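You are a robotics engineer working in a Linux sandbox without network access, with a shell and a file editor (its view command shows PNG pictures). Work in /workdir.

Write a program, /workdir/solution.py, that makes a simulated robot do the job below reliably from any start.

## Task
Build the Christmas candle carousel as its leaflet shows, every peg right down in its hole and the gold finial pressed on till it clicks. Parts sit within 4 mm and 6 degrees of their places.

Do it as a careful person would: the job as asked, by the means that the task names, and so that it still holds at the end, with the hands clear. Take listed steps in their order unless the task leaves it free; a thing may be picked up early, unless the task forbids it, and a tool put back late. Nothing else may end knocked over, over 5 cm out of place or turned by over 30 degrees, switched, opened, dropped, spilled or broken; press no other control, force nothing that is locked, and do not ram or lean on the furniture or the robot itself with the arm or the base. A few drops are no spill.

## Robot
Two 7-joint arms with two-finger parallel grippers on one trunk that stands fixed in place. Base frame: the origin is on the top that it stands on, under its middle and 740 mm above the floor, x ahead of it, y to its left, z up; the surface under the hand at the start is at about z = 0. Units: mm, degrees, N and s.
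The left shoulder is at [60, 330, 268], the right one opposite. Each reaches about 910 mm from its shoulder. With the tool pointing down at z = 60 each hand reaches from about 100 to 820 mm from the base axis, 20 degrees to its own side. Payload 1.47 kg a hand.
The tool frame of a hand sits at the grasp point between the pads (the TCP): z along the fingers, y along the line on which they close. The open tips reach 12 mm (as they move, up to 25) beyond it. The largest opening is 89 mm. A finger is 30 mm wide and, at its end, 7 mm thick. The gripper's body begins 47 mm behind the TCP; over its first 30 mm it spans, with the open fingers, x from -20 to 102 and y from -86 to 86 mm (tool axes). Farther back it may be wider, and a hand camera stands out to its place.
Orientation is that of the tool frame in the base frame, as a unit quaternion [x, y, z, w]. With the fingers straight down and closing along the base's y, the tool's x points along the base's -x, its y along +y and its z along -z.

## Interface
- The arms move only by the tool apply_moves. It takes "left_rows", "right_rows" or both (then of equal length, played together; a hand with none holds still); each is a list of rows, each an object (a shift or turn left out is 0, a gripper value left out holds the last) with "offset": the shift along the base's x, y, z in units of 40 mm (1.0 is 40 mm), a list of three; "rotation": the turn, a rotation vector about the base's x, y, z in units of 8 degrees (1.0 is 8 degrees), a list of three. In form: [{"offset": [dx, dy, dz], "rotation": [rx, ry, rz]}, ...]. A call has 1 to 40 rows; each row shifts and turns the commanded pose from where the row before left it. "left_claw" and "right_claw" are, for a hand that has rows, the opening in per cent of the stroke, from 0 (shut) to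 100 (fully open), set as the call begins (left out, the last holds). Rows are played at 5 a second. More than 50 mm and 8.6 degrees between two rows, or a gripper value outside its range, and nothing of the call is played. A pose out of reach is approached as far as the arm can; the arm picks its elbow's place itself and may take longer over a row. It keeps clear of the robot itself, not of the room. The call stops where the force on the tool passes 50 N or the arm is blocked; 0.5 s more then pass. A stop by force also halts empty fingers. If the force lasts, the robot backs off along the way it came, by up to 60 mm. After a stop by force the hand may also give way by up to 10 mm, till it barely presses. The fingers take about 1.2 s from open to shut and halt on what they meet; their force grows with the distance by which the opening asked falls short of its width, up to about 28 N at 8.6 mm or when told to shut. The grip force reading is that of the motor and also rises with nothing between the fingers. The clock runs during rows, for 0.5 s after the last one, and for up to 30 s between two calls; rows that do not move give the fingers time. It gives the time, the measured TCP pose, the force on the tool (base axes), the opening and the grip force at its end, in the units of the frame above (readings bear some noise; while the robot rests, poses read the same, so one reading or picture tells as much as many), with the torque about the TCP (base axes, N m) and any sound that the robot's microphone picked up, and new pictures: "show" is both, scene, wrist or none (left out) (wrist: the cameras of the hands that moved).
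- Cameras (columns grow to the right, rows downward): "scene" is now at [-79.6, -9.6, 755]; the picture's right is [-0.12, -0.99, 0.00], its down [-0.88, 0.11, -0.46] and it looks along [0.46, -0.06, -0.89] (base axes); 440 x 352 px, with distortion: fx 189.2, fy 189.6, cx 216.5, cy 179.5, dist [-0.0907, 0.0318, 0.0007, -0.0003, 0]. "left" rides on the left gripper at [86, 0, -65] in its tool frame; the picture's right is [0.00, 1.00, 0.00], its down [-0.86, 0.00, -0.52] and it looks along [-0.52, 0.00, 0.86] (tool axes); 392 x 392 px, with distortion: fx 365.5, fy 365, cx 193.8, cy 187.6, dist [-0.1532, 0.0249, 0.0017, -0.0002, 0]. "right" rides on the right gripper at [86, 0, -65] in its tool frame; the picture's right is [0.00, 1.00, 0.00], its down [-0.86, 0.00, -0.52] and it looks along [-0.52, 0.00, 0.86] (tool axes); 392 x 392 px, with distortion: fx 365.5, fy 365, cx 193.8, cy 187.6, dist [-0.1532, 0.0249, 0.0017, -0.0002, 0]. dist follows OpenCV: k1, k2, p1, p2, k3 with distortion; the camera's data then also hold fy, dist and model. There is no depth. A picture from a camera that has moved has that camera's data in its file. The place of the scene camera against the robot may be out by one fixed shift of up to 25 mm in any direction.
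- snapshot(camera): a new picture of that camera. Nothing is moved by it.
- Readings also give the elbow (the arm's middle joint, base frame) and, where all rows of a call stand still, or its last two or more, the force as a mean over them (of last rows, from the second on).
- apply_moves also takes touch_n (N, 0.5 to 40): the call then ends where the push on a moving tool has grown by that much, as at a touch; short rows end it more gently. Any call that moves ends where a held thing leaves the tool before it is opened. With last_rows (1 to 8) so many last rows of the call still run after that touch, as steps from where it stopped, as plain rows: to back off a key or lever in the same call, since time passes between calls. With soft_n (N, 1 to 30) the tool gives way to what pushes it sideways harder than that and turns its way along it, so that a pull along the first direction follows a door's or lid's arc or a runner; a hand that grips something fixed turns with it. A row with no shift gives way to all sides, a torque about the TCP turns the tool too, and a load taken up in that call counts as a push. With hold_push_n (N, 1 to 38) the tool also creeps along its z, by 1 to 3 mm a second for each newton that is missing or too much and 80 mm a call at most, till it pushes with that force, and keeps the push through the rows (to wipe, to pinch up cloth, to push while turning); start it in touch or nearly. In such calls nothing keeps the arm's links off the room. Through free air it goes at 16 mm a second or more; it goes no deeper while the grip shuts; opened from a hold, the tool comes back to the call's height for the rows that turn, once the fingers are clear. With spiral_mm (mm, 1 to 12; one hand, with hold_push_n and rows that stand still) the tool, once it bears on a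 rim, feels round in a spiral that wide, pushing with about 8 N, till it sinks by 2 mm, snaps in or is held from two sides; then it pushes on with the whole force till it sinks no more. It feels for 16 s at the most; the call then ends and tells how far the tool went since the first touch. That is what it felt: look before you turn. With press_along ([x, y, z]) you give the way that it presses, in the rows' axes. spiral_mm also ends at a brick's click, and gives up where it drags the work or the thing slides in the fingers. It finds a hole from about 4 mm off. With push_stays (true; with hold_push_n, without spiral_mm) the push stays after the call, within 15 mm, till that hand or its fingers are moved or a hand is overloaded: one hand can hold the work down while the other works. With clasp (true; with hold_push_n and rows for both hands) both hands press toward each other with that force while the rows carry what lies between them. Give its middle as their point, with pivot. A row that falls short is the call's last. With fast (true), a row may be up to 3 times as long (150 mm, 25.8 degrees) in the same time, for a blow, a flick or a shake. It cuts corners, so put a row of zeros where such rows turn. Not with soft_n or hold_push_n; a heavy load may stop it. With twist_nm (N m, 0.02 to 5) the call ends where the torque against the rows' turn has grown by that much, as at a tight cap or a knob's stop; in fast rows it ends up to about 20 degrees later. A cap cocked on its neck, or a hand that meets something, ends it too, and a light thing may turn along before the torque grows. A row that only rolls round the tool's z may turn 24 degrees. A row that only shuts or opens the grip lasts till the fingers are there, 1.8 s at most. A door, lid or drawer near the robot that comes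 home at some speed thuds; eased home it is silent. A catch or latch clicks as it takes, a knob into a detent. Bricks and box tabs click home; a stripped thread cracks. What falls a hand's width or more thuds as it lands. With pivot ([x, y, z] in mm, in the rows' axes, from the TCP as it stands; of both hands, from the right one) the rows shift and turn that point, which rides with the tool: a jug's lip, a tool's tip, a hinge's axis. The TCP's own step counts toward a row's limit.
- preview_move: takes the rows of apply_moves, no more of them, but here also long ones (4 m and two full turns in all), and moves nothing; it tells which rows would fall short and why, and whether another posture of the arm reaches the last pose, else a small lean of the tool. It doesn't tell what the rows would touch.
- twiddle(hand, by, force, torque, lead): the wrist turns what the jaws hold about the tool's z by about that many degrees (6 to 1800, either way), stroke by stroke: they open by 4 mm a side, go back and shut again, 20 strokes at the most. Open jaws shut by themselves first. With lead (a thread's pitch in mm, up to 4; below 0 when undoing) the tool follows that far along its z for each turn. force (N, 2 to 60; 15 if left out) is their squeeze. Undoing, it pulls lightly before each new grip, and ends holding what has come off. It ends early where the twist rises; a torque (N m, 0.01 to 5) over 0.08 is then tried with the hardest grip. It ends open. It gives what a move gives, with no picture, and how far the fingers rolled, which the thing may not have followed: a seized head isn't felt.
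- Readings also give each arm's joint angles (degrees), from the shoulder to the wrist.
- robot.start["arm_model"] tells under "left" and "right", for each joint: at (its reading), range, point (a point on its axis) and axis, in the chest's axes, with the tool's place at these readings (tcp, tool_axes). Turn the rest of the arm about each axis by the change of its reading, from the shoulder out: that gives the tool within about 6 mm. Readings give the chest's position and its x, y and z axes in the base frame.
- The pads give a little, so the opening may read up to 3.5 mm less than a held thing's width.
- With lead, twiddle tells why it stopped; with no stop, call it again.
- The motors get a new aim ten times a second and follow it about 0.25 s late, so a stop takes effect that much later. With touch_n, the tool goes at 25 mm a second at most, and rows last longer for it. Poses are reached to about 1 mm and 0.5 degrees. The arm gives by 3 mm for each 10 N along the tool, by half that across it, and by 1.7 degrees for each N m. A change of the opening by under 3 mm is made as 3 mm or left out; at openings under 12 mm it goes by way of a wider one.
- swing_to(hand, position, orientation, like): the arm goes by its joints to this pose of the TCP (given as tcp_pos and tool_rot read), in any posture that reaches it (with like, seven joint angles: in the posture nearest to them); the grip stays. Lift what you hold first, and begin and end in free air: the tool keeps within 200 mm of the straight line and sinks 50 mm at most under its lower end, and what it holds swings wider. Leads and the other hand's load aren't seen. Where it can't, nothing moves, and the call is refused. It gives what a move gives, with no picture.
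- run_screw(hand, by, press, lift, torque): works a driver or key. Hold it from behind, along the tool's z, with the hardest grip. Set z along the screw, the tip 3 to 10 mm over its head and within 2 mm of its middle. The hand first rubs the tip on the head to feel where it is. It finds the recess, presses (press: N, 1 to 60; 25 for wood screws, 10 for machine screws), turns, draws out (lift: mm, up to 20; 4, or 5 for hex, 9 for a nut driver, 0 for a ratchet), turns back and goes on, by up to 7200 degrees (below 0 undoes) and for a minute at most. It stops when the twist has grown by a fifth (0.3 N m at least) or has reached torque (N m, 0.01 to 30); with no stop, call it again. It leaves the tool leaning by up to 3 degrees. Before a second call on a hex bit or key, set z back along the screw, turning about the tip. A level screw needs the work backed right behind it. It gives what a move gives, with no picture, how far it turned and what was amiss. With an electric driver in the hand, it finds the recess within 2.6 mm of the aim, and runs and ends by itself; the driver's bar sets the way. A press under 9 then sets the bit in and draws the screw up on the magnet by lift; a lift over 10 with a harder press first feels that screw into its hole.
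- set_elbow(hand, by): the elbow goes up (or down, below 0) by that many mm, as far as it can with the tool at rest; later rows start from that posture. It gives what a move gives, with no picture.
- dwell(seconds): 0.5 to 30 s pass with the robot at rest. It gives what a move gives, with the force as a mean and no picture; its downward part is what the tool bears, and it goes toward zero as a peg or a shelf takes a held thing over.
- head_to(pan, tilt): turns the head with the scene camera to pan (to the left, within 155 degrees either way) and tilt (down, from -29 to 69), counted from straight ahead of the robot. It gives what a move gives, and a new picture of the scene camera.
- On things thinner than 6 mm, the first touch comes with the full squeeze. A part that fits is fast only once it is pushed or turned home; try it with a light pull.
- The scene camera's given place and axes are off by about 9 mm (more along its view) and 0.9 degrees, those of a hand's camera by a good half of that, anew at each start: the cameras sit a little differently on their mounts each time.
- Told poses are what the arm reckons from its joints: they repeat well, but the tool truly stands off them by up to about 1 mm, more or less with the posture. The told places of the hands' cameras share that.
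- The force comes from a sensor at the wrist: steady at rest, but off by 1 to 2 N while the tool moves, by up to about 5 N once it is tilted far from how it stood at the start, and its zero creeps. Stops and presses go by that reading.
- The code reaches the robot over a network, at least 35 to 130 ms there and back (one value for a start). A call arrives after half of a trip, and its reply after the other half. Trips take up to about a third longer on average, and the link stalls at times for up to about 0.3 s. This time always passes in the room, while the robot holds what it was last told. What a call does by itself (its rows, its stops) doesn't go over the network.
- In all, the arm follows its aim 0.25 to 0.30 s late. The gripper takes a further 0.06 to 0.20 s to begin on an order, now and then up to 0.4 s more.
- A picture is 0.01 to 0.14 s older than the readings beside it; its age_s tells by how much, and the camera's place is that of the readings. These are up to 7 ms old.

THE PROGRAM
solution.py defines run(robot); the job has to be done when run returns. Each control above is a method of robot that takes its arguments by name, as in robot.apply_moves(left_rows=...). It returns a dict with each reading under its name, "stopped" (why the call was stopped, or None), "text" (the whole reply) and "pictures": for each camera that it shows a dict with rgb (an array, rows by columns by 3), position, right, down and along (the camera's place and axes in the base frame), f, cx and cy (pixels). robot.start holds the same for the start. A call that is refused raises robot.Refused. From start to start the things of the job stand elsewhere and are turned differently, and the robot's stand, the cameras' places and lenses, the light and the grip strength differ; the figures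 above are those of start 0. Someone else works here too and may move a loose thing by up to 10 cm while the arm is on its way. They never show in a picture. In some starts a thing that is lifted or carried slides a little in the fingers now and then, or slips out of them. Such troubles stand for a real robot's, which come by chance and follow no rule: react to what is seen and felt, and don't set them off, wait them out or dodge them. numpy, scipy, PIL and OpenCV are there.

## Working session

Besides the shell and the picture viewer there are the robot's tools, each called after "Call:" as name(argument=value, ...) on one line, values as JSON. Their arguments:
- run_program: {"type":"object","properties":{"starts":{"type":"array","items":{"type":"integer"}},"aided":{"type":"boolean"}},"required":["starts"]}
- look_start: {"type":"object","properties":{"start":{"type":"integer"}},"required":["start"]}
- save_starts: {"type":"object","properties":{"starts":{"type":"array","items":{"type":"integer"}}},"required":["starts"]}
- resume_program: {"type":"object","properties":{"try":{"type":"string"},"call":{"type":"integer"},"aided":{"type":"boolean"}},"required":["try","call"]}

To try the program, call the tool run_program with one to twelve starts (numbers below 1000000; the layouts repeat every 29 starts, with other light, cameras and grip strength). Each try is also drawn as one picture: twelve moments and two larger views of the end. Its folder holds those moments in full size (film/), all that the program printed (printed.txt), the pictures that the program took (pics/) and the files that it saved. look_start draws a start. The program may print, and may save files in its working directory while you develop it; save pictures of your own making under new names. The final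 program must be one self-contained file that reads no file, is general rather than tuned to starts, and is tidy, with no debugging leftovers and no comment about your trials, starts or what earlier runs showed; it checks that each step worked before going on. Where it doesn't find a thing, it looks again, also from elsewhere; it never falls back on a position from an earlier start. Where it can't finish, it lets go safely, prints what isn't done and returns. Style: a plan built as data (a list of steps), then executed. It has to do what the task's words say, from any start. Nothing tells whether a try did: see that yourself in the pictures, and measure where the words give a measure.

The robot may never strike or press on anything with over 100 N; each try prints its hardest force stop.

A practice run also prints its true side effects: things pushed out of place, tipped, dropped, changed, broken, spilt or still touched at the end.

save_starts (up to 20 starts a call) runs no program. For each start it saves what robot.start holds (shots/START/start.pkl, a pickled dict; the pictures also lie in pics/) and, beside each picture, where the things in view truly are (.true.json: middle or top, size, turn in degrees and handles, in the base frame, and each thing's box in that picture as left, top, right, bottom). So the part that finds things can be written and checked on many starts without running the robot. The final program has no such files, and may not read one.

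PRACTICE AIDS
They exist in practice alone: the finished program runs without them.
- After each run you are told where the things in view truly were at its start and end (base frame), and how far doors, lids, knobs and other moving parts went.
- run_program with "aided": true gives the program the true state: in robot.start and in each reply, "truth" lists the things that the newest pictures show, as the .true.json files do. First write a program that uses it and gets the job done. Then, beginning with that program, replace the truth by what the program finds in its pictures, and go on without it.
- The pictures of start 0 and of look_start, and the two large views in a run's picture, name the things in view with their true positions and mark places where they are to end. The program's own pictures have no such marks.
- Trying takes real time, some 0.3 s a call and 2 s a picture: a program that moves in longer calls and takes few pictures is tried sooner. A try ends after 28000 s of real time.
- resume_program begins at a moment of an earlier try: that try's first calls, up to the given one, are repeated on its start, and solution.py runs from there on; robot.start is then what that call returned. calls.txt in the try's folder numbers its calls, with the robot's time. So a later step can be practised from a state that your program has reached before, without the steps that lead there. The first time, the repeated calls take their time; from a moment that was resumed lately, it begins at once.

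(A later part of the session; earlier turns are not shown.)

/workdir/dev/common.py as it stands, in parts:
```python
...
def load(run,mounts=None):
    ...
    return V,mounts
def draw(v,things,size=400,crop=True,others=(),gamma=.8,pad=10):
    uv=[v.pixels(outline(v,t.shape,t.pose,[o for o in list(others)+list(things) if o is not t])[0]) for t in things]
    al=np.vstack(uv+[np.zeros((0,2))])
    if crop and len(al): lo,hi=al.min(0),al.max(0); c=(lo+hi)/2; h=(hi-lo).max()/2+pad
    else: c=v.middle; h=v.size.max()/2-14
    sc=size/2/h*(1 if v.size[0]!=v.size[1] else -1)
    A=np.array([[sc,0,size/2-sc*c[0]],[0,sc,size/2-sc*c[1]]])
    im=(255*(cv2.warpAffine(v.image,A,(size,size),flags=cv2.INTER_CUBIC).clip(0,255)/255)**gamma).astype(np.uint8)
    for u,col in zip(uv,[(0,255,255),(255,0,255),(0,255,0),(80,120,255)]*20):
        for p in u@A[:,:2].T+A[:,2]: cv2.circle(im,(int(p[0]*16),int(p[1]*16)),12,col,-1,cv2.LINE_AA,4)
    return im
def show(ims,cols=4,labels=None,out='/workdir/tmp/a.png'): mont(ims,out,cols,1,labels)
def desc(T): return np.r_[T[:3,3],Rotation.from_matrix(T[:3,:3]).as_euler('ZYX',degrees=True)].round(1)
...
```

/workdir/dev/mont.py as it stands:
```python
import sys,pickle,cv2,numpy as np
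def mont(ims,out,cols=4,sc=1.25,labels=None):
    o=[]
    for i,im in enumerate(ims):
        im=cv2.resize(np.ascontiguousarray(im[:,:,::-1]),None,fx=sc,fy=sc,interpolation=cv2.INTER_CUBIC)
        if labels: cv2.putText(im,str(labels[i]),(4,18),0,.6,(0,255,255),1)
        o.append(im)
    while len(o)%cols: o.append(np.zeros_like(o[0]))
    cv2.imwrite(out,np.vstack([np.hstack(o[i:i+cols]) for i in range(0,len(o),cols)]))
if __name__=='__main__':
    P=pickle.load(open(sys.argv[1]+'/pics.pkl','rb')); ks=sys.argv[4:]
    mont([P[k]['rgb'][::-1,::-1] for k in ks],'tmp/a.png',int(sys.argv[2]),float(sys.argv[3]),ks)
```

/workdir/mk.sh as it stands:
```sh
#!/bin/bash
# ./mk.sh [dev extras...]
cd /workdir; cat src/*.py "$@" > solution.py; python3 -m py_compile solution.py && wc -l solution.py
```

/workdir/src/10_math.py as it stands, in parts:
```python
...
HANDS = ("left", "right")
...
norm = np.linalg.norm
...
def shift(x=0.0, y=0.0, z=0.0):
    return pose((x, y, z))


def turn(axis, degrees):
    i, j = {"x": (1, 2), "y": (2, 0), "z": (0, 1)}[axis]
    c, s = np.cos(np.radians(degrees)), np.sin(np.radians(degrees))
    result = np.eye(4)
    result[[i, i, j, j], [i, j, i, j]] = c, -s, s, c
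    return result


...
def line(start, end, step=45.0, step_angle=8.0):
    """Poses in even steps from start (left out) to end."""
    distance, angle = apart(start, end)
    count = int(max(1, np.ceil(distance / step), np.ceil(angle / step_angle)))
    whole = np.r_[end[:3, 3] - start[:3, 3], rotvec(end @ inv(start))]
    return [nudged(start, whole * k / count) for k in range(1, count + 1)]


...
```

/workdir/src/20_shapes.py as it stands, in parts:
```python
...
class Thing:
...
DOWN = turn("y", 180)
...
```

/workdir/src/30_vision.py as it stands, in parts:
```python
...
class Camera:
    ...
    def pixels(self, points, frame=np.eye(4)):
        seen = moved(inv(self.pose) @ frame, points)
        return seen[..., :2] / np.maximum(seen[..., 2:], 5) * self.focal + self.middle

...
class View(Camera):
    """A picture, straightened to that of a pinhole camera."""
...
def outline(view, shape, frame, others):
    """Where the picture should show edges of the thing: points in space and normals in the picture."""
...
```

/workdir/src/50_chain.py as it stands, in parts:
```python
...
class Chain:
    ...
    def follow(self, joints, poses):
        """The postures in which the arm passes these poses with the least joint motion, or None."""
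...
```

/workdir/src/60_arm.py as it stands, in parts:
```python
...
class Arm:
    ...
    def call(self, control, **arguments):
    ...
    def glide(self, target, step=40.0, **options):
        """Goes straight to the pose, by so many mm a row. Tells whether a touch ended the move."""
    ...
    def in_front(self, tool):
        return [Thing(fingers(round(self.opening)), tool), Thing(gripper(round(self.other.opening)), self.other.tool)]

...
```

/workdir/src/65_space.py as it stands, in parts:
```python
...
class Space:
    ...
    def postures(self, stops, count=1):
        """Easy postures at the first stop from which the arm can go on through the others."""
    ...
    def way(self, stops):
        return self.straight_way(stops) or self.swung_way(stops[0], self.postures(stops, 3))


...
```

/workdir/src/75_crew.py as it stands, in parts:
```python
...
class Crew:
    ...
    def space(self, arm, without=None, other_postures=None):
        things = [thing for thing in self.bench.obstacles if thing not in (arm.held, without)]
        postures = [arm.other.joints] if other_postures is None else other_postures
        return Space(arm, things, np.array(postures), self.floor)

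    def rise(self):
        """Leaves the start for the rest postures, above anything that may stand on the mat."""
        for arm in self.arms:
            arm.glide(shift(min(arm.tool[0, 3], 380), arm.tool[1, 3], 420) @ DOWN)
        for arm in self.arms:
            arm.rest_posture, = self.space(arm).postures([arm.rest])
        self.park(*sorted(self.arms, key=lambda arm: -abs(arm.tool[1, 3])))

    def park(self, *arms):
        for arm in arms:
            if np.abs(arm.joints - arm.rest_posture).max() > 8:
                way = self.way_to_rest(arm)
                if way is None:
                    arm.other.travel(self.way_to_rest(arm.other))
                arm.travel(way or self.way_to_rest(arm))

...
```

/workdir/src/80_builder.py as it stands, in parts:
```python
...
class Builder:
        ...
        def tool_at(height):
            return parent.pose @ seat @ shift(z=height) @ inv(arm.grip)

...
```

Call:
run_program(starts=[1,2,3,4])

```text
start 1: the program ran to its end; ended at 146 s after 59 calls; force stops 0; side effects: xc table is still touched; picture: runs/011_start1/film.png
truly, at the start (base frame, mm): carousel base middle [312.0, 173.0, 21.0], turned -93.0 degrees; round turntable middle [265.0, 355.0, 17.0], turned -88.0 degrees; toadstool middle [132.0, 80.0, 25.0], turned -38.0 degrees; fir tree middle [552.0, 123.0, 32.0], turned 144.0 degrees; fir tree middle [554.0, -1.0, 12.0], turned 112.0 degrees; turned pillar middle [236.0, 1.0, 79.0], turned -98.0 degrees; turned pillar middle [306.0, -8.0, 79.0], turned -98.0 degrees; turned pillar middle [375.0, -17.0, 79.0], turned -98.0 degrees; candle middle [358.0, -67.0, 46.0], turned -98.0 degrees; candle middle [408.0, -74.0, 46.0], turned -98.0 degrees; candle middle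 [457.0, -81.0, 46.0], turned -98.0 degrees; three-cornered crown middle [325.0, -253.0, 13.0], turned 59.0 degrees; long spindle middle [444.0, -27.0, 95.0], turned -98.0 degrees; fan vane middle [437.0, 689.0, 8.0], turned 155.0 degrees; fan vane middle [272.0, 504.0, 8.0], turned -91.0 degrees; fan vane middle [269.0, 651.0, 8.0], turned 98.0 degrees
truly, at the end (base frame, mm): carousel base middle [312.0, 173.0, 21.0], turned -93.0 degrees; round turntable middle [263.0, 355.0, 153.0], turned -88.0 degrees; toadstool middle [132.0, 80.0, 25.0], turned -38.0 degrees; fir tree middle [552.0, 123.0, 32.0], turned 144.0 degrees; fir tree middle [554.0, -1.0, 12.0], turned 112.0 degrees; turned pillar middle [236.0, 1.0, 79.0], turned -98.0 degrees; turned pillar middle [306.0, -8.0, 79.0], turned -98.0 degrees; turned pillar middle [375.0, -17.0, 79.0], turned -98.0 degrees; candle middle [358.0, -67.0, 46.0], turned -98.0 degrees; candle middle [408.0, -74.0, 46.0], turned -98.0 degrees; candle middle [457.0, -81.0, 46.0], turned -98.0 degrees; three-cornered crown middle [325.0, -253.0, 13.0], turned 59.0 degrees; long spindle middle [444.0, -27.0, 95.0], turned -98.0 degrees; fan hub middle [161.0, 594.0, 12.0], turned 51.0 degrees; fan vane middle [272.0, 504.0, 8.0], turned -91.0 degrees; fan vane middle [413.0, 378.0, 28.0], turned -3.0 degrees
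turntable: swing_to was refused: it found no way there; nothing moved; trying again
arm.travel(way or self.space(arm).way(stops))
    ~~~~~~~~~~^^^^^^^^^^^^^^^^^^^^^^^^^^^^^^^^^^^
  File "solution.py", line 1170, in travel
    self.swing(leg)
    ~~~~~~~~~~^^^^^
  File "solution.py", line 1159, in swing
    reply = self.call("swing_to", hand=self.hand, position=tool[:3, 3].tolist(), like=stage.tolist(),
                      orientation=Rotation.from_matrix(tool[:3, :3]).as_quat().tolist())
  File "solution.py", line 1114, in call
    raise Trouble(f"{control} was refused: {refusal}") from refusal
<run_path>.Trouble: swing_to was refused: it found no way there; nothing moved

start 2: the program ran to its end; ended at 146 s after 60 calls; force stops 0; side effects: xc table is still touched; picture: runs/011_start2/film.png
truly, at the start (base frame, mm): carousel base middle [313.0, 123.0, 21.0], turned -83.0 degrees; round turntable middle [211.0, 322.0, 17.0], turned -74.0 degrees; toadstool middle [106.0, 227.0, 25.0], turned -88.0 degrees; fir tree middle [442.0, -168.0, 32.0], turned 80.0 degrees; fir tree middle [132.0, 32.0, 32.0], turned 139.0 degrees; turned pillar middle [124.0, -83.0, 79.0], turned -86.0 degrees; turned pillar middle [194.0, -78.0, 79.0], turned -86.0 degrees; turned pillar middle [263.0, -74.0, 79.0], turned -86.0 degrees; candle middle [257.0, -126.0, 46.0], turned -86.0 degrees; candle middle [307.0, -123.0, 46.0], turned -86.0 degrees; candle middle [357.0, -120.0, 46.0], turned -86.0 degrees; three-cornered crown middle [235.0, -281.0, 13.0], turned 94.0 degrees; long spindle middle [333.0, -69.0, 95.0], turned -86.0 degrees; fan vane middle [342.0, 637.0, 8.0], turned -30.0 degrees; fan vane middle [375.0, 492.0, 28.0], turned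 6.0 degrees; fan vane middle [386.0, 385.0, 28.0], turned 6.0 degrees
truly, at the end (base frame, mm): carousel base middle [313.0, 123.0, 21.0], turned -83.0 degrees; round turntable middle [365.0, 313.0, 322.0], turned -74.0 degrees; toadstool middle [106.0, 227.0, 25.0], turned -88.0 degrees; fir tree middle [442.0, -168.0, 32.0], turned 80.0 degrees; fir tree middle [132.0, 32.0, 32.0], turned 139.0 degrees; turned pillar middle [124.0, -83.0, 79.0], turned -86.0 degrees; turned pillar middle [194.0, -78.0, 79.0], turned -86.0 degrees; turned pillar middle [263.0, -74.0, 79.0], turned -86.0 degrees; candle middle [257.0, -126.0, 46.0], turned -86.0 degrees; candle middle [307.0, -123.0, 46.0], turned -86.0 degrees; candle middle [357.0, -120.0, 46.0], turned -86.0 degrees; three-cornered crown middle [235.0, -281.0, 13.0], turned 94.0 degrees; long spindle middle [333.0, -69.0, 95.0], turned -86.0 degrees; fan hub middle [75.0, 442.0, 12.0], turned 110.0 degrees; fan vane middle [342.0, 637.0, 8.0], turned -30.0 degrees; fan vane middle [375.0, 492.0, 28.0], turned 6.0 degrees
turntable: swing_to was refused: it found no way there; nothing moved; trying again
arm.travel(way or self.space(arm).way(stops))
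    ~~~~~~~~~~^^^^^^^^^^^^^^^^^^^^^^^^^^^^^^^^^^^
  File "solution.py", line 1170, in travel
    self.swing(leg)
    ~~~~~~~~~~^^^^^
  File "solution.py", line 1159, in swing
    reply = self.call("swing_to", hand=self.hand, position=tool[:3, 3].tolist(), like=stage.tolist(),
                      orientation=Rotation.from_matrix(tool[:3, :3]).as_quat().tolist())
  File "solution.py", line 1114, in call
    raise Trouble(f"{control} was refused: {refusal}") from refusal
<run_path>.Trouble: swing_to was refused: it found no way there; nothing moved

start 3: the program ran to its end; ended at 195 s after 97 calls; force stops 0; side effects: none; picture: runs/011_start3/film.png
truly, at the start (base frame, mm): carousel base middle [316.0, -43.0, 21.0], turned -89.0 degrees; round turntable middle [269.0, 200.0, 17.0], turned -87.0 degrees; toadstool middle [486.0, -128.0, 25.0], turned 99.0 degrees; fir tree middle [183.0, -198.0, 32.0], turned -12.0 degrees; fir tree middle [492.0, -324.0, 32.0], turned -48.0 degrees; turned pillar middle [265.0, -209.0, 79.0], turned -88.0 degrees; turned pillar middle [335.0, -206.0, 79.0], turned -88.0 degrees; turned pillar middle [405.0, -203.0, 79.0], turned -88.0 degrees; candle middle [397.0, -256.0, 46.0], turned -88.0 degrees; candle middle [447.0, -254.0, 46.0], turned -88.0 degrees; candle middle [497.0, -252.0, 46.0], turned -88.0 degrees; three-cornered crown middle [357.0, -406.0, 13.0], turned -78.0 degrees; long spindle middle [475.0, -200.0, 95.0], turned -88.0 degrees; fan hub middle [252.0, 319.0, 12.0], turned 75.0 degrees; fan vane middle [208.0, 448.0, 8.0], turned -59.0 degrees; fan vane middle [457.0, 454.0, 8.0], turned 70.0 degrees
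truly, at the end (base frame, mm): carousel base middle [316.0, -43.0, 21.0], turned -89.0 degrees; round turntable middle [316.0, -43.0, 47.0], turned -89.0 degrees; toadstool middle [486.0, -128.0, 25.0], turned 99.0 degrees; fir tree middle [183.0, -198.0, 32.0], turned -12.0 degrees; fir tree middle [492.0, -324.0, 32.0], turned -48.0 degrees; turned pillar middle [265.0, -209.0, 79.0], turned -88.0 degrees; turned pillar middle [335.0, -206.0, 79.0], turned -88.0 degrees; turned pillar middle [405.0, -203.0, 79.0], turned -88.0 degrees; candle middle [397.0, -256.0, 46.0], turned -88.0 degrees; candle middle [447.0, -254.0, 46.0], turned -88.0 degrees; candle middle [497.0, -252.0, 46.0], turned -88.0 degrees; three-cornered crown middle [357.0, -406.0, 13.0], turned -78.0 degrees; long spindle middle [475.0, -200.0, 95.0], turned -88.0 degrees; fan hub middle [252.0, 319.0, 12.0], turned 75.0 degrees; fan vane middle [457.0, 454.0, 8.0], turned 70.0 degrees; fan vane middle [410.0, 295.0, 28.0], turned 2.0 degrees
fir tree: swing_to was refused: it found no way there; nothing moved; trying again
fir tree: swing_to was refused: it found no way there; nothing moved; trying again
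fir tree: swing_to was refused: it found no way there; nothing moved; trying again
fir tree: swing_to was refused: it found no way there; nothing moved; trying again
fir tree: swing_to was refused: it found no way there; nothing moved; trying again
fir tree: swing_to was refused: it found no way there; nothing moved; trying again
fir tree: swing_to was refused: it found no way there; nothing moved; trying again
fir tree: swing_to was refused: it found no way there; nothing moved; trying again
fir tree: swing_to was refused: it found no way there; nothing moved; trying again
fir tree: swing_to was refused: it found no way there; nothing moved; trying again
not done: 2 x fir tree
not done: 1 x toadstool
not done: 3 x pillar
not done: 3 x candle
not done: 1 x crown
not done: 1 x spindle
not done: 1 x hub
not done: 1 x finial
not done: 6 x vane

start 4: the program ran to its end; ended at 142 s after 60 calls; force stops 0; side effects: xc table is still touched; picture: runs/011_start4/film.png
truly, at the start (base frame, mm): carousel base middle [335.0, 187.0, 21.0], turned -94.0 degrees; round turntable middle [266.0, 384.0, 17.0], turned -83.0 degrees; toadstool middle [167.0, -45.0, 25.0], turned -18.0 degrees; fir tree middle [184.0, 143.0, 32.0], turned 96.0 degrees; fir tree middle [157.0, 28.0, 32.0], turned -161.0 degrees; turned pillar middle [257.0, -29.0, 79.0], turned -80.0 degrees; turned pillar middle [326.0, -17.0, 79.0], turned -80.0 degrees; turned pillar middle [394.0, -4.0, 79.0], turned -80.0 degrees; candle middle [394.0, -57.0, 46.0], turned -80.0 degrees; candle middle [443.0, -49.0, 46.0], turned -80.0 degrees; candle middle [492.0, -40.0, 46.0], turned -80.0 degrees; three-cornered crown middle [370.0, -250.0, 13.0], turned -140.0 degrees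; long spindle middle [463.0, 8.0, 95.0], turned -80.0 degrees; fan hub middle [293.0, 492.0, 12.0], turned 175.0 degrees; fan vane middle [255.0, 587.0, 8.0], turned 134.0 degrees; fan vane middle [506.0, 667.0, 8.0], turned -32.0 degrees
truly, at the end (base frame, mm): carousel base middle [335.0, 187.0, 21.0], turned -94.0 degrees; round turntable middle [265.0, 384.0, 154.0], turned -83.0 degrees; toadstool middle [167.0, -45.0, 25.0], turned -18.0 degrees; fir tree middle [184.0, 143.0, 32.0], turned 96.0 degrees; fir tree middle [157.0, 28.0, 32.0], turned -161.0 degrees; turned pillar middle [257.0, -29.0, 79.0], turned -80.0 degrees; turned pillar middle [326.0, -17.0, 79.0], turned -80.0 degrees; turned pillar middle [394.0, -4.0, 79.0], turned -80.0 degrees; candle middle [394.0, -57.0, 46.0], turned -80.0 degrees; candle middle [443.0, -49.0, 46.0], turned -80.0 degrees; candle middle [492.0, -40.0, 46.0], turned -80.0 degrees; three-cornered crown middle [370.0, -250.0, 13.0], turned -140.0 degrees; long spindle middle [463.0, 8.0, 95.0], turned -80.0 degrees; fan hub middle [293.0, 492.0, 12.0], turned 175.0 degrees; fan vane middle [255.0, 587.0, 8.0], turned 134.0 degrees; fan vane middle [407.0, 453.0, 28.0], turned 0.0 degrees
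turntable: swing_to was refused: it found no way there; nothing moved; trying again
arm.travel(way or self.space(arm).way(stops))
    ~~~~~~~~~~^^^^^^^^^^^^^^^^^^^^^^^^^^^^^^^^^^^
  File "solution.py", line 1170, in travel
    self.swing(leg)
    ~~~~~~~~~~^^^^^
  File "solution.py", line 1159, in swing
    reply = self.call("swing_to", hand=self.hand, position=tool[:3, 3].tolist(), like=stage.tolist(),
                      orientation=Rotation.from_matrix(tool[:3, :3]).as_quat().tolist())
  File "solution.py", line 1114, in call
    raise Trouble(f"{control} was refused: {refusal}") from refusal
<run_path>.Trouble: swing_to was refused: it found no way there; nothing moved
```

```bash
cd /workdir; cut -c1-230 runs/011_start3/log.txt | grep -v "first_survey" | head -130; grep -h -B4 REFUSED runs/011_start[124]/log.txt | cut -c1-200; grep -h -E "mount|MISSING|choose|end real" runs/011_start[124]/log.txt | cut -c1-260
```

```text
[1 1s]    . rise/glide/<genexpr> l [380.   86.2 419.9] F [-0.4  0.2  0.1] w 88.7  
[2 3s]    . rise/glide/<genexpr> r [ 379.8 -231.2  419.9] F [ 0.2 -0.3 -0.2] w 88.7  
[3 6s]    . rise/park/travel/swing r [ 353.5 -350.4  442.8] F [ 0.1 -0.2 -0.2] w 88.7  
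[4 8s]    . rise/park/travel/swing r [ 306.7 -430.3  449.6] F [ 0.1 -0.2 -0.2] w 88.7  
[5 11s]    . rise/park/travel/swing r [ 260.4 -490.2  439.8] F [ 0.3 -0.3  0.1] w 88.7  
[6 13s]    . rise/park/travel/swing l [387.8 329.4 438.4] F [-0.2 -0.1 -0.2] w 88.7  
[7 14s]    . rise/park/travel/swing l [258.8 489.2 440.2] F [0.2 0.1 0. ] w 88.7  
[9 18s]   found base 0.89 [315.5 -48.3   0.9  31.6   0.1  -0.4]
[17 34s]     refit base [1, 2, 3, 4, 5] 0.88 d [ 1.3  4.  -0.2  0.1  0.  -0.5] -> [316.8 -44.2   0.7  31.1   0.1  -0.3]
[17 34s]     refit base [1, 2, 3, 4, 5] 0.89 d [ 0.   0.  -0.1  0.1  0.  -0. ] -> [316.8 -44.2   0.6  31.1   0.1  -0.2]
[17 34s] mount left [ 0.  -0.6  2.7 -0.2  0.4  0.6] 0.06718732947240369
[39 73s]     refit base [10, 11, 12, 13, 14] 0.89 d [-0.5  1.4 -0.1  0.1  0.   0.5] -> [316.3 -42.8   0.4  31.6   0.1  -0.2]
[39 73s]     refit base [10, 11, 12, 13, 14] 0.89 d [ 0.   0.  -0.1  0.1  0.   0. ] -> [316.4 -42.8   0.3  31.6   0.1  -0.1]
[39 73s] mount right [-2.8  2.6  6.9 -0.5  0.1  0.2] 0.08793415918133007
[47 87s]   found stand 0.67 [ 376.5 -230.7    0.4    2.3   -0.4   -0.3]
[47 87s]   found pillar 0.86 [ 265.2 -209.6    6.8    2.     0.1   -0.2]
[47 87s]   found pillar 0.83 [ 335.4 -206.6    7.3    1.8   -0.1   -0.2]
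[47 87s]   found pillar 0.77 [ 405.2 -203.4    7.8    0.7   -0.    -0.1]
[47 87s]   found spindle 0.71 [ 475.  -200.4    7.     2.1    0.1   -0.1]
[47 87s]   found candle 0.69 [ 498.7 -252.3    7.5    2.3   -1.1   -0.8]
[47 87s]   found candle 0.63 [ 398.8 -256.3    6.7    2.6   -1.    -0.6]
[47 87s]   found candle 0.6 [ 448.7 -254.5    7.1    2.4   -1.1   -0.9]
[47 87s]   found vane rack 0.56 [387.8 265.3   0.5   1.5  -0.4  -1. ]
[47 87s]   found vane 0.69 [367.4 238.5  26.7   0.8  -0.6  -1. ]
[47 87s]   found vane 0.68 [366.3 292.7  25.9   0.8  -1.   -1.3]
[47 87s]   found vane 0.63 [368.5 184.8  27.4   0.8   0.5  -0.9]
[47 87s]   found vane 0.56 [368.2 131.   28.3   0.8   0.9  -0.7]
[47 87s]   found leaflet 0.58 [686.2 226.6  -0.3 179.2  -0.4   0.5]
[47 87s]   found turntable 0.64 [270.7 199.8  -0.3  32.5  -0.4  -0.7]
[47 87s]   found crown 0.85 [ 338.4 -409.8   -0.5   42.4    0.2    0.1]
[47 87s]   found hub 0.54 [254.6 319.1  -0.6  14.6  -0.   -0.2]
[47 87s]   found toadstool 0.69 [ 486.  -128.4    1.3   -7.1   -0.4    0.1]
[47 87s]   found fir tree 0.88 [ 183.3 -198.3   -0.8   -1.3   -0.    -0.4]
[47 87s]   found fir tree 0.88 [ 493.  -323.9   -0.3   -1.3   -0.2    0.1]
[47 87s]   found finial 0.5 [135.4 189.9   9.5  83.1  82.5  61.6]
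[47 87s]   found vane 0.84 [446.3 410.9  13.9  69.4  13.5 -29.5]
[47 87s]   found vane 0.68 [432.3 404.   56.4  67.6  19.9 -28.8]
[47 87s] === advance turntable real 165 cpu 53
[47 87s] choose turntable [270.7 199.8  -0.3  32.5  -0.4  -0.7] direct 1.0 s -> ('left', 'cost', 0.6, 'grasp', [0.0, -0.0, 39.9, -75.0, 0.0, 180.0], 'take', [137.5, 0.8, -0.2], 'leave', [316.3, -42.6, 70.3, 136.6, 0.1, 0.1], 'goal
[48 120s]    . take/park/travel/swing r [ 170.9 -472.8  488.1] F [-0.2 -0.6 -0.2] w 88.7  
[49 123s]    . take/park/travel/swing r [ 259.6 -490.   439.9] F [ 0.  -0.2  0.1] w 88.7  
[50 125s]    . take/set_opening l [259.9 489.9 440.2] F [-0.4 -0.4 -0.2] w 43.5 {'left_claw': 49.438202247191015} 
[51 127s]    . take/go/travel/swing l [269.4 200.8 104.8] F [-0.4 -0.2 -0.4] w 43.5  
[52 128s]    . take/look l [269.6 200.9 104.9] F [-0.4 -0.2 -0.4] w 43.5 {'show': 'wrist'} 
[52 128s]   look 19 left take
[52 128s]     refit turntable [19] 0.86 d [-0.4  0.2  0.1 -0.   0.7  0.4] -> [270.3 200.   -0.2  32.9   0.2  -0.4]
[53 129s]    . take/glide/<genexpr> l [269.6 200.   94.8] F [-0.7 -0.2 -0.3] w 43.5  
[54 132s]    . take/glide/<genexpr> l [270.1 200.1  51.4] F [-0.4  0.  -0.1] w 43.5 {'touch_n': 4} 
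[55 133s]    . take/glide/<genexpr> l [270.5 200.1  39.7] F [-0.3 -0.2 -0.3] w 43.5 {'touch_n': 3} 
[56 134s]    . take/set_opening l [270.7 200.1  39.7] F [-0.9  0.  -0.4] w 26.0 {'left_claw': 0.0} 
[57 136s]    . take/glide/<genexpr> l [271.  200.2  59.5] F [-0.4 -0.2 -1.3] w 26.0  
[58 137s]    . take/glide/<genexpr> l [269.9 200.7  86.3] F [-0.3 -0.2 -1.1] w 26.0  
[59 139s]    . insert/go/travel/glide/<genexpr> l [315.9 -43.1 116.5] F [-0.5 -0.2 -1. ] w 26.0  
[60 140s]    . insert/look l [316.2 -42.7 115.9] F [-0.7 -0.2 -1.2] w 26.0 {'show': 'wrist'} 
[60 140s]   look 20 left insert
[60 140s]     refit base [20] 0.6 d [ 1.2 -0.6 -0.3 -0.1  0.  -0.6] -> [317.6 -43.3   0.   31.    0.1  -0.2]
[60 140s]   measure turntable [20] True 0.8 dgrip [-0.1 -1.4 -0.  -0.3 -0.3 -0.1]
[61 142s]    . insert/glide/<genexpr> l [315.9 -44.1  93. ] F [-0.3 -0.1 -1. ] w 26.0 {'touch_n': 4} 
[61 142s]     at [-0.5  0.1 23.1  0.   0.  -0. ]  {'touch_n': 4}
[62 143s]    . insert/look l [315.8 -44.1  92.7] F [-0.4  0.  -0.9] w 26.0 {'show': 'wrist'} 
[62 143s]   look 21 left insert
[63 148s]    . insert/close_view/view_from/travel/swing r [ 289.6 -395.5  383. ] F [0.3 0.1 0.4] w 88.7  
[64 150s]    . insert/close_view/view_from/travel/swing r [ 297.8 -275.8  314.9] F [0.4 0.  0.2] w 88.7  
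[65 152s]    . insert/close_view/view_from/travel/swing r [ 209.4 -126.   238.7] F [ 0.3 -0.4 -0.1] w 88.7  
[66 154s]    . insert/close_view/view_from/travel/glide/<genexpr> r [236.6 -90.5 161.9] F [ 0.4 -0.7  0.2] w 88.7  
[67 154s]    . insert/close_view/view_from/look r [236.6 -90.5 161.9] F [ 0.5 -0.6  0. ] w 88.7 {'show': 'wrist'} 
[67 154s]   look 22 right insert/close_view/view_from
[67 154s]     refit base [21, 22] 0.59 d [-0.2  0.3 -0.4 -0.  -0.   0.3] -> [317.4 -43.   -0.4  31.3   0.1  -0.2]
[67 154s]   measure turntable [21, 22] True 0.81 dgrip [-0.2 -0.   0.2  0.2  0.1 -0.3]
[68 156s]    . insert/glide/<genexpr> l [316.1 -43.5  85.7] F [-0.5 -0.2 -1.1] w 26.0  
[68 156s]     at [-0.1  0.5 16.   0.1 -0.3 -0. ]  {}
[69 157s]    . insert/settle l [316.4 -44.4  82.9] F [-0.5  0.  -1.1] w 26.0  
[70 158s]    . insert/settle l [316.5 -43.4  82.4] F [-0.3  0.1 -1.1] w 26.0  
[71 159s]    . insert/settle l [316.8 -44.1  83.3] F [-0.5 -0.2 -1.2] w 26.0  
[72 160s]    . insert/settle l [316.4 -44.3  81.7] F [-0.3  0.  -1.1] w 26.0  
[73 161s]    . insert/settle l [316.4 -43.5  83.3] F [-0.6  0.  -1. ] w 26.0  
[74 162s]    . insert/settle l [316.2 -44.4  82.9] F [-0.4 -0.1 -1. ] w 26.0  
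[74 162s]     at [-0.1 -0.3 13.2  0.3 -0.1 -0.3]  {}
[75 165s]    . insert/glide/<genexpr> l [316.  -43.   74.5] F [-0.4  0.  -0.9] w 26.0 {'touch_n': 1.5} 
[75 165s]     at [-0.3  0.7  4.8 -0.3 -0.1  0.2]  {'touch_n': 1.5}
[76 166s]    . insert/glide/<genexpr> l [316.5 -43.9  69.6] F [-0.3 -0.4  0.1] w 26.0 {'touch_n': 3} STOP row 4 (left hand): the force on the tool changed by as much as was asked; the c
[76 166s] SOUND {'stopped in row 4 (left hand)': "the force on the tool changed by as much as was asked; the commanded pose now lies on the row's line, as far along as the tool got"} insert/glide/<genexpr>
[76 166s]     at [ 0.2  0.1 -0.1  0.1 -0.2 -0.3] touch {'touch_n': 3}
[77 168s]    . insert/let_go/set_opening l [316.5 -43.9  69.6] F [-0.5 -0.1  0. ] w 36.0 {'left_claw': 40.449438202247194} 
[78 170s]    . insert/glide/<genexpr> l [316.4 -43.5 134.5] F [-0.3  0.  -0.4] w 36.0  
[79 171s]    . insert/look l [316.4 -43.5 134.3] F [-0.4  0.2 -0.3] w 36.0 {'show': 'wrist'} 
[79 171s]   look 23 left insert
[80 172s]    . insert/look r [236.6 -90.6 161.9] F [ 0.6 -0.5  0. ] w 88.7 {'show': 'wrist'} 
[80 172s]   look 24 right insert
[80 172s]     refit base [23, 24] 0.57 d [-0.2 -0.2  0.  -0.  -0.  -0.2] -> [317.2 -43.2  -0.4  31.1   0.1  -0.2]
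[80 172s]     refit turntable [23, 24] 0.86 d [-0.2  0.  -0.2 -0.1  0.  -0.2] -> [317.2 -42.9  29.4  31.1   0.1  -0.3]
[80 172s] SEATED turntable [ 0.1  0.2 -0.2 -0.   0.1  0. ] 0.86
[80 172s] === advance fir tree real 244 cpu 59
[80 172s] choose fir tree [ 183.3 -198.3   -0.8   -1.3   -0.    -0.4] direct 0.6 s -> ('left', 'cost', 1.0, 'grasp', [0.0, 0.0, 39.4, 30.0, 0.0, 180.0], 'take', [-151.3, -0.2, 0.4], 'leave', [280.1, -43.4, 70.4, -148.9, -0.1, 0.3]
[81 174s]    . take/park/travel/glide/<genexpr> r [ 209.3 -127.6  238.2] F [ 0.8 -0.2  0. ] w 88.7  
[82 177s]    . take/park/travel/swing r [ 297.3 -273.9  314.7] F [0.5 0.  0. ] w 88.7  
[83 179s]    . take/park/travel/swing r [ 290.1 -394.6  383.1] F [ 0.  -0.3  0.4] w 88.7  
[84 181s]    . take/park/travel/swing r [ 259.9 -490.3  440.4] F [-0.2 -0.3 -0.3] w 88.7  
[85 183s]    . take/clear_view/set_opening l [316.4 -43.5 134.2] F [-0.4  0.  -0.4] w 88.7 {'left_claw': 100.0} 
[86 185s]    . take/set_opening l [316.4 -43.5 134.2] F [-0.3  0.  -0.3] w 46.4 {'left_claw': 51.68539325842696} 
[87 185s] REFUSED swing_to it found no way there; nothing moved
[87 185s] TROUBLE Trouble('swing_to was refused: it found no way there; nothing moved') at ['carry_out', 'advance', 'take', 'go', 'travel', 'swing', 'call']
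[87 185s] === advance fir tree real 254 cpu 60
[87 185s] choose fir tree [ 183.3 -198.3   -0.8   -1.3   -0.    -0.4] direct 0.6 s -> ('left', 'cost', 1.0, 'grasp', [0.0, 0.0, 39.4, 30.0, 0.0, 180.0], 'take', [-151.3, -0.2, 0.4], 'leave', [280.1, -43.4, 70.4, -148.9, -0.1, 0.3]
[88 185s] REFUSED swing_to it found no way there; nothing moved
[88 185s] TROUBLE Trouble('swing_to was refused: it found no way there; nothing moved') at ['carry_out', 'advance', 'take', 'go', 'travel', 'swing', 'call']
[88 185s] === advance fir tree real 256 cpu 61
[88 185s] choose fir tree [ 183.3 -198.3   -0.8   -1.3   -0.    -0.4] direct 0.6 s -> ('left', 'cost', 1.0, 'grasp', [0.0, 0.0, 39.4, 30.0, 0.0, 180.0], 'take', [-151.3, -0.2, 0.4], 'leave', [280.1, -43.4, 70.4, -148.9, -0.1, 0.3]
[89 185s] REFUSED swing_to it found no way there; nothing moved
[89 185s] TROUBLE Trouble('swing_to was refused: it found no way there; nothing moved') at ['carry_out', 'advance', 'take', 'go', 'travel', 'swing', 'call']
[89 185s] === advance fir tree real 257 cpu 61
[89 185s] choose fir tree [ 183.3 -198.3   -0.8   -1.3   -0.    -0.4] direct 0.6 s -> ('left', 'cost', 1.0, 'grasp', [0.0, 0.0, 39.4, 30.0, 0.0, 180.0], 'take', [-151.3, -0.2, 0.4], 'leave', [280.1, -43.4, 70.4, -148.9, -0.1, 0.3]
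[90 185s] REFUSED swing_to it found no way there; nothing moved
[90 185s] TROUBLE Trouble('swing_to was refused: it found no way there; nothing moved') at ['carry_out', 'advance', 'take', 'go', 'travel', 'swing', 'call']
[90 185s] === advance fir tree real 258 cpu 62
[90 185s] choose fir tree [ 183.3 -198.3   -0.8   -1.3   -0.    -0.4] direct 0.6 s -> ('left', 'cost', 1.0, 'grasp', [0.0, 0.0, 39.4, 30.0, 0.0, 180.0], 'take', [-151.3, -0.2, 0.4], 'leave', [280.1, -43.4, 70.4, -148.9, -0.1, 0.3]
[91 185s] REFUSED swing_to it found no way there; nothing moved
[91 185s] TROUBLE Trouble('swing_to was refused: it found no way there; nothing moved') at ['carry_out', 'advance', 'take', 'go', 'travel', 'swing', 'call']
[91 185s] === advance fir tree real 259 cpu 63
[91 185s] choose fir tree [ 183.3 -198.3   -0.8   -1.3   -0.    -0.4] direct 0.6 s -> ('left', 'cost', 1.0, 'grasp', [0.0, 0.0, 39.4, 30.0, 0.0, 180.0], 'take', [-151.3, -0.2, 0.4], 'leave', [280.1, -43.4, 70.4, -148.9, -0.1, 0.3]
[92 185s] REFUSED swing_to it found no way there; nothing moved
[92 185s] TROUBLE Trouble('swing_to was refused: it found no way there; nothing moved') at ['carry_out', 'advance', 'take', 'go', 'travel', 'swing', 'call']
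[92 185s] === advance fir tree real 261 cpu 64
[92 185s] choose fir tree [ 183.3 -198.3   -0.8   -1.3   -0.    -0.4] direct 0.6 s -> ('left', 'cost', 1.0, 'grasp', [0.0, 0.0, 39.4, 30.0, 0.0, 180.0], 'take', [-151.3, -0.2, 0.4], 'leave', [280.1, -43.4, 70.4, -148.9, -0.1, 0.3]
[93 185s] REFUSED swing_to it found no way there; nothing moved
[93 185s] TROUBLE Trouble('swing_to was refused: it found no way there; nothing moved') at ['carry_out', 'advance', 'take', 'go', 'travel', 'swing', 'call']
[93 185s] === advance fir tree real 262 cpu 64
[93 185s] choose fir tree [ 183.3 -198.3   -0.8   -1.3   -0.    -0.4] direct 0.6 s -> ('left', 'cost', 1.0, 'grasp', [0.0, 0.0, 39.4, 30.0, 0.0, 180.0], 'take', [-151.3, -0.2, 0.4], 'leave', [280.1, -43.4, 70.4, -148.9, -0.1, 0.3]
[94 185s] REFUSED swing_to it found no way there; nothing moved
[94 185s] TROUBLE Trouble('swing_to was refused: it found no way there; nothing moved') at ['carry_out', 'advance', 'take', 'go', 'travel', 'swing', 'call']
[55 141s]    . take/set_opening l [264.5 355.9  39.3] F [ 0.   0.  -0.1] w 25.9 {'left_claw': 0.0} 
[56 143s]    . take/glide/<genexpr> l [264.9 355.5  59.7] F [ 0.1 -0.1 -1.3] w 25.9  
[57 144s]    . take/glide/<genexpr> l [264.5 355.5  85.4] F [-0.1 -0.1 -1.2] w 25.9  
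[58 145s]    . insert/go/travel/glide/<genexpr> l [263.  354.8 176.1] F [-0.2 -0.2 -1.2] w 25.9  
[59 145s] REFUSED swing_to it found no way there; nothing moved
--
[56 139s]    . take/set_opening l [207.5 322.2  40.4] F [ 0.3 -0.5  1.6] w 26.1 {'left_claw': 0.0} 
[57 141s]    . take/glide/<genexpr> l [207.6 322.7  59.9] F [ 0.  -0.1 -0.6] w 26.1  
[58 142s]    . take/glide/<genexpr> l [207.9 321.7  86.6] F [ 0.3  0.4 -1. ] w 26.1  
[59 146s]    . insert/go/travel/glide/<genexpr> l [361.8 313.3 344.2] F [ 0.4  0.  -1.3] w 26.1  
[60 146s] REFUSED swing_to it found no way there; nothing moved
--
[56 137s]    . take/set_opening l [267.  383.3  39.4] F [-0.2 -0.2 -0.2] w 25.9 {'left_claw': 0.0} 
[57 139s]    . take/glide/<genexpr> l [267.5 383.6  59.4] F [-0.1 -0.2 -1.1] w 25.9  
[58 140s]    . take/glide/<genexpr> l [266.7 384.3  85.6] F [-0.1  0.  -1.2] w 25.9  
[59 142s]    . insert/go/travel/glide/<genexpr> l [265.3 384.4 176.9] F [ 0.   0.  -0.7] w 25.9  
[60 142s] REFUSED swing_to it found no way there; nothing moved
[16 35s] mount left [-2.6  2.   6.1 -0.3 -0.1  0.1] 0.08262151049459021
[39 81s] mount right [ 1.   1.2 -1.9  0.   0.2 -0. ] 0.03697604697099166
[45 90s] choose turntable [264.5 355.4  -0.1  32.1   0.3  -0.2] direct 1.0 s -> ('left', 'cost', 1.0, 'grasp', [0.0, -0.0, 39.9, -60.0, 0.0, 180.0], 'take', [152.1, 0.0, 0.3], 'leave', [312.0, 172.5, 70.5, 147.2, -0.3, -0.4], 'goal', [27.2, -0.2, 0.4], 9, 5, 0
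[59 145s] end real 210 cpu 51
[16 35s] mount left [-3.1 -0.9 -2.4  0.3 -0.1  0.4] 0.14002286710961956
[39 79s] mount right [  0.   -1.9 -12.1  -0.5  -0.5   0. ] 0.05028324089653324
[45 88s] choose turntable [210.8 321.5  -0.3  46.1   0.4  -0.5] direct 1.0 s -> ('left', 'cost', 1.4, 'grasp', [0.0, -0.0, 39.9, -60.0, 0.0, 180.0], 'take', [166.1, 0.2, 0.5], 'leave', [312.8, 123.1, 69.6, 156.7, -0.1, 0.2], 'goal', [36.7, 0.2, -0.0], 9, 5, 0)
[60 146s] end real 216 cpu 52
[16 34s] mount left [-0.2 -0.8 -5.1 -0.2  0.3 -0.4] 0.07025275776957449
[40 79s] mount right [-1.7  1.8  2.7  0.4  0.5  0.3] 0.05554820998176524
[46 88s] choose turntable [266.7 383.7   0.2  36.8   0.2  -0. ] direct 1.0 s -> ('left', 'cost', 0.9, 'grasp', [0.0, -0.0, 39.9, -0.0, 0.0, 180.0], 'take', [-143.2, -0.2, 0.0], 'leave', [334.8, 187.3, 69.4, -154.4, -0.2, 0.3], 'goal', [25.6, 0.2, -0.3], 9, 5, 
[60 142s] end real 209 cpu 54
```

```bash
cd /workdir; cat >> dev/common.py <<'EOF'
SH={s.name:s for s in list(globals().values()) if isinstance(s,Shape)}
def stream(f):
    out=[]; f=open(f,'rb')
    while True:
        try: out.append(pickle.load(f))
        except Exception: return out
def mkthings(rec):
    T=[Thing(SH[n],p.copy(),None,m) for n,p,h,m in rec['things']]
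    for t,(n,p,h,m) in zip(T,rec['things']): t.home=None if h is None else T[h]
    return T
class FakeRobot:
    class Refused(Exception): pass
    def __init__(s,read): s.start=read
def mkbuilder(rec):
    b=Builder(FakeRobot(rec['read'])); b.bench.things=T=mkthings(rec); b.crew.floor=75.
    for a,r in zip(b.crew.arms,rec['arms']):
        a.mount[:]=r['mount']; a.tint=r['tint']; a.rest_posture=r['rest']; a.grip=r['grip']; a.held=None if r['held'] is None else T[r['held']]
    return b
class Run:
    def __init__(s,name):
        s.dir=glob.glob(f'/workdir/runs/{name}')[0]; s.looks={r['n']:r for r in stream(s.dir+'/looks.pkl')}; s.states=stream(s.dir+'/states.pkl')
        s.mounts=[a['mount'] for a in s.states[-1]['arms']]; s.tints=[a['tint'] for a in s.states[-1]['arms']]
    def view(s,n):
        r=s.looks[n]; b=mkbuilder(r); i=HANDS.index(r['hand']); a=b.crew.arms[i]; p=dict(r['pic']); p['rgb']=cv2.imdecode(p['rgb'],1)
        v=View(p,s.mounts[i],a.in_front(a.tool),s.tints[i]); v.n=n; v.hand=r['hand']; v.tool=a.tool; v.b=b; v.where=r['where']; return v
    def state(s,call): return mkbuilder([r for r in s.states if r['call']<=call][-1])
EOF
cat > dev/lk.py <<'EOF'
# lk.py run [shape name|-] n n n ... : draws looks with the model as it stood at the next look
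from common import *
R=Run(sys.argv[1]); name=sys.argv[2]; ims=[]; ns=list(map(int,sys.argv[3:]))
raw=name.endswith('!'); name=name.rstrip('!')
for n in ns:
    v=R.view(n); T=v.b.bench.things
    if len(T)<3: T=mkthings(R.states[0])
    if name=='-': ims.append(draw(v,[] if raw else T,380,crop=False))
    else:
        t=min([t for t in T if t.shape.name==name],key=lambda t:norm(v.pixels(t.centre)-v.middle))
        ims.append(draw(v,[t],380,others=T,pad=25,more=T,raw=raw))
show(ims,min(4,len(ims)),ns)
EOF
python3 - <<'EOF'
p='/workdir/dev/common.py'; s=open(p).read()
s=s.replace("gamma=.8,pad=10):","gamma=.8,pad=10,more=(),raw=False):")
s=s.replace("    for u,col in zip(uv,","    uv+=[v.pixels(outline(v,t.shape,t.pose,[o for o in more if o is not t])[0]) for t in more if t not in things]\n    if raw: return im\n    for u,col in zip(uv,")
open(p,'w').write(s)
EOF
cd dev; cat > t1.py <<'EOF'
from common import *
def rep(arm,way):
    q=arm.joints
    for leg in way:
        if leg.ndim==1:
            print('swing',q,'->',leg); P=arm.chain.tool_at(np.linspace(q,leg,9)); print(P[:,:3,3].T)
        else: print('glide',desc(leg)); q=arm.chain.follow(q,line(arm.chain.tool_at(q),leg)); q=q[-1] if q is not None else None
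R=Run('011_start3'); b=mkbuilder(R.states[-1]); a=b.crew.arms[0]
t=shift(183.3,-198.3,38.6)@turn('z',-151.3)@DOWN
rep(a,b.crew.space(a).way([shift(z=65)@t,t,shift(z=45)@t]))
for st,(x,y,yaw) in ((1,(312,172.5,147.2)),(2,(312.8,123.1,156.7)),(4,(334.8,187.3,-154.4))):
    b=mkbuilder(Run(f'011_start{st}').states[-1]); a=b.crew.arms[0]; t=shift(x,y,70)@turn('z',yaw)@DOWN
    rep(a,b.crew.space(a).way([shift(z=46)@t,t,shift(z=65)@t])); print(a.rest_posture,a.other.rest_posture)
print(a.chain.low,a.chain.high,a.other.chain.low,a.other.chain.high)
EOF
python3 t1.py; python3 lk.py 011_start3 - 1 2 3 4 5 6 7 8
```

```text
swing [-17.9 -38.5 -11.3 113.8  -7.1 104.1 -78.3] -> [ 78.4   15.37  -1.73 103.25   0.52  61.39 105.19]
[[ 259.14  335.03  397.24  437.62  449.75  429.68  376.49  292.51  183.19]
 [ 490.46  444.78  373.34  280.85  174.53   63.51  -42.09 -132.18 -197.71]
 [ 440.08  426.46  407.49  383.27  354.01  320.    281.64  239.37  193.71]]
glide [ 183.3 -198.3  103.6   28.7    0.   180. ]
swing [ -79.4  -37.    49.2  147.6 -148.7  -62.4   99.9] -> [ 39.87 -24.28  -8.42 160.33  -4.99  43.82   3.  ]
[[262.88 356.69 429.41 475.52 497.36 496.35 468.39 407.16 312.  ]
 [354.89 308.21 264.69 237.72 228.65 227.25 220.27 200.95 172.51]
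 [176.   185.45 223.15 264.63 285.57 272.2  226.87 166.69 116.  ]]
glide [312.  172.5 116.  -32.8   0.  180. ]
[-31.13 -37.44  -4.13 114.02  -2.57 103.32 -85.  ] [-47.54 -37.45   4.84 113.99   3.02 103.35  87.  ]
swing [  99.6  -30.6  -65.8  105.3  152.6  -88.5 -156.2] -> [ 36.44 -17.41   2.97 154.98   1.33  42.42  15.  ]
[[361.8  444.72 519.81 566.24 572.49 538.26 472.67 391.25 312.83]
 [313.32 331.05 322.12 269.83 181.28  87.72  30.82  41.5  123.07]
 [344.22 343.85 382.52 431.07 450.98 415.46 325.43 210.88 116.01]]
glide [312.8 123.1 116.  -23.3   0.  180. ]
[-31.17 -37.41  -4.07 114.02  -2.54 103.32 -85.  ] [-47.52 -37.47   4.81 114.01   3.01 103.34  87.  ]
swing [  60.7  -37.4  -52.3  146.1  147.6  -63.  -112.4] -> [ 22.59 -21.17   5.13 158.08   2.71  43.04  51.  ]
[[264.87 354.59 436.99 494.87 517.46 502.62 457.15 395.19 334.8 ]
 [384.47 413.79 407.46 360.35 285.   206.86 154.15 146.53 187.3 ]
 [176.87 187.42 226.69 269.36 290.47 276.19 229.42 167.86 116.  ]]
glide [334.8 187.3 116.   25.6   0.  180. ]
[-31.21 -37.41  -4.05 114.04  -2.52 103.29 -85.  ] [-47.56 -37.46   4.86 114.02   3.03 103.33  87.  ]
[-175. -116. -175.   -3. -175.  -95. -175.] [175. 118. 175. 181. 175. 178. 175.] [-175. -116. -175.   -3. -175.  -95. -175.] [175. 118. 175. 181. 175. 178. 175.]
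```

View /workdir/tmp/a.png

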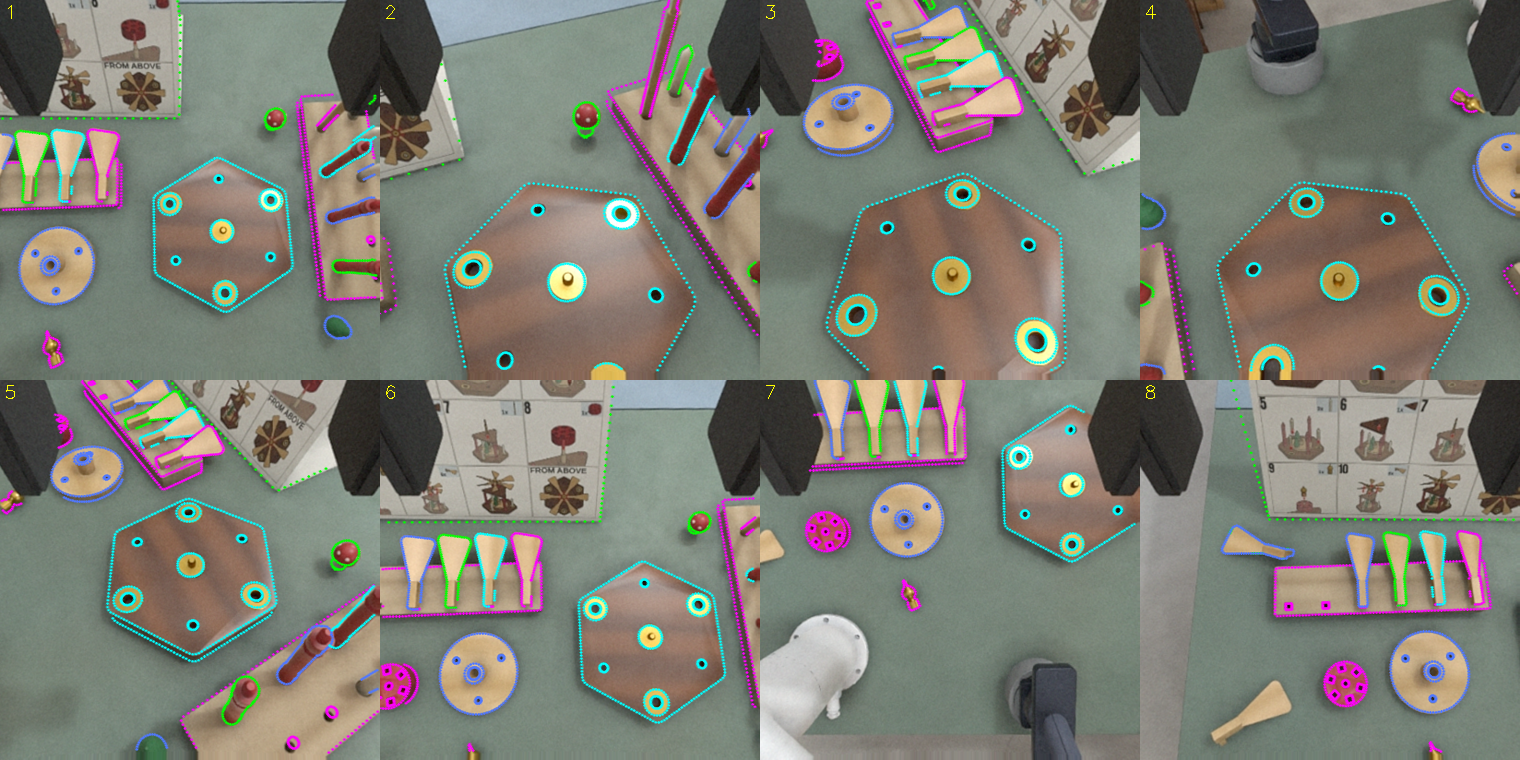

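```bash
cd /workdir; cat > dev/e8.py <<'EOF'


def run(robot):
    np.set_printoptions(precision=0,suppress=True,linewidth=200)
    b=Builder(robot); c=b.crew; c.rise(); l,r=c.arms
    def sw(a,T,q=None):
        q=c.space(a).postures([T])[0] if q is None else q
        try:
            x=a.call('swing_to',hand=a.hand,position=T[:3,3].tolist(),like=list(map(float,q)),orientation=Rotation.from_matrix(T[:3,:3]).as_quat().tolist()); print('ok',T[:3,3],a.joints-q,x['time'],x['stopped']); return True
        except Trouble as e: print('no',T[:3,3],str(e)[20:]); return False
    # start 3: base top at 26, pin top 41 at (316,-43)
    for z in (200,120,100,90,80,70,62,57):
        if not sw(l,shift(316,-43,z)@DOWN): break
        l.glide(shift(316,-43,200)@DOWN)
    for z in (120,70,50,40,30,22,17):
        if not sw(l,shift(150,100,z)@DOWN@turn('z',180)): break
        l.glide(shift(150,100,150)@DOWN@turn('z',180))
    sw(l,shift(316,-43,300)@turn('z',136.6)@DOWN)
    for z in (330,280,240,210,194,170):
        sw(l,shift(183,-198,z)@turn('z',-151)@DOWN)
    sw(l,shift(183,-198,330)@turn('z',-151)@DOWN)
    sw(l,shift(316,-43,300)@turn('z',136.6)@DOWN)
    sw(l,shift(316,-43,134)@turn('z',136.6)@DOWN)
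    for z in (194,240,300):
        if sw(l,shift(183,-198,z)@turn('z',-151)@DOWN): break
    l.glide(shift(z=100)@l.tool)
    q0=np.array([-79.4,-37,49.2,147.6,-148.7,-62.4,99.9]); q1=np.array([39.87,-24.28,-8.42,160.33,-4.99,43.82,3])
    c.park(l)
    sw(l,l.chain.tool_at(q0),q0)
    for f in (.5,.7,.3,.15):
        q=q0+(q1-q0)*f
        if sw(l,l.chain.tool_at(q),q): break
EOF
./mk.sh dev/e8.py
```

```text
1927 solution.py
```

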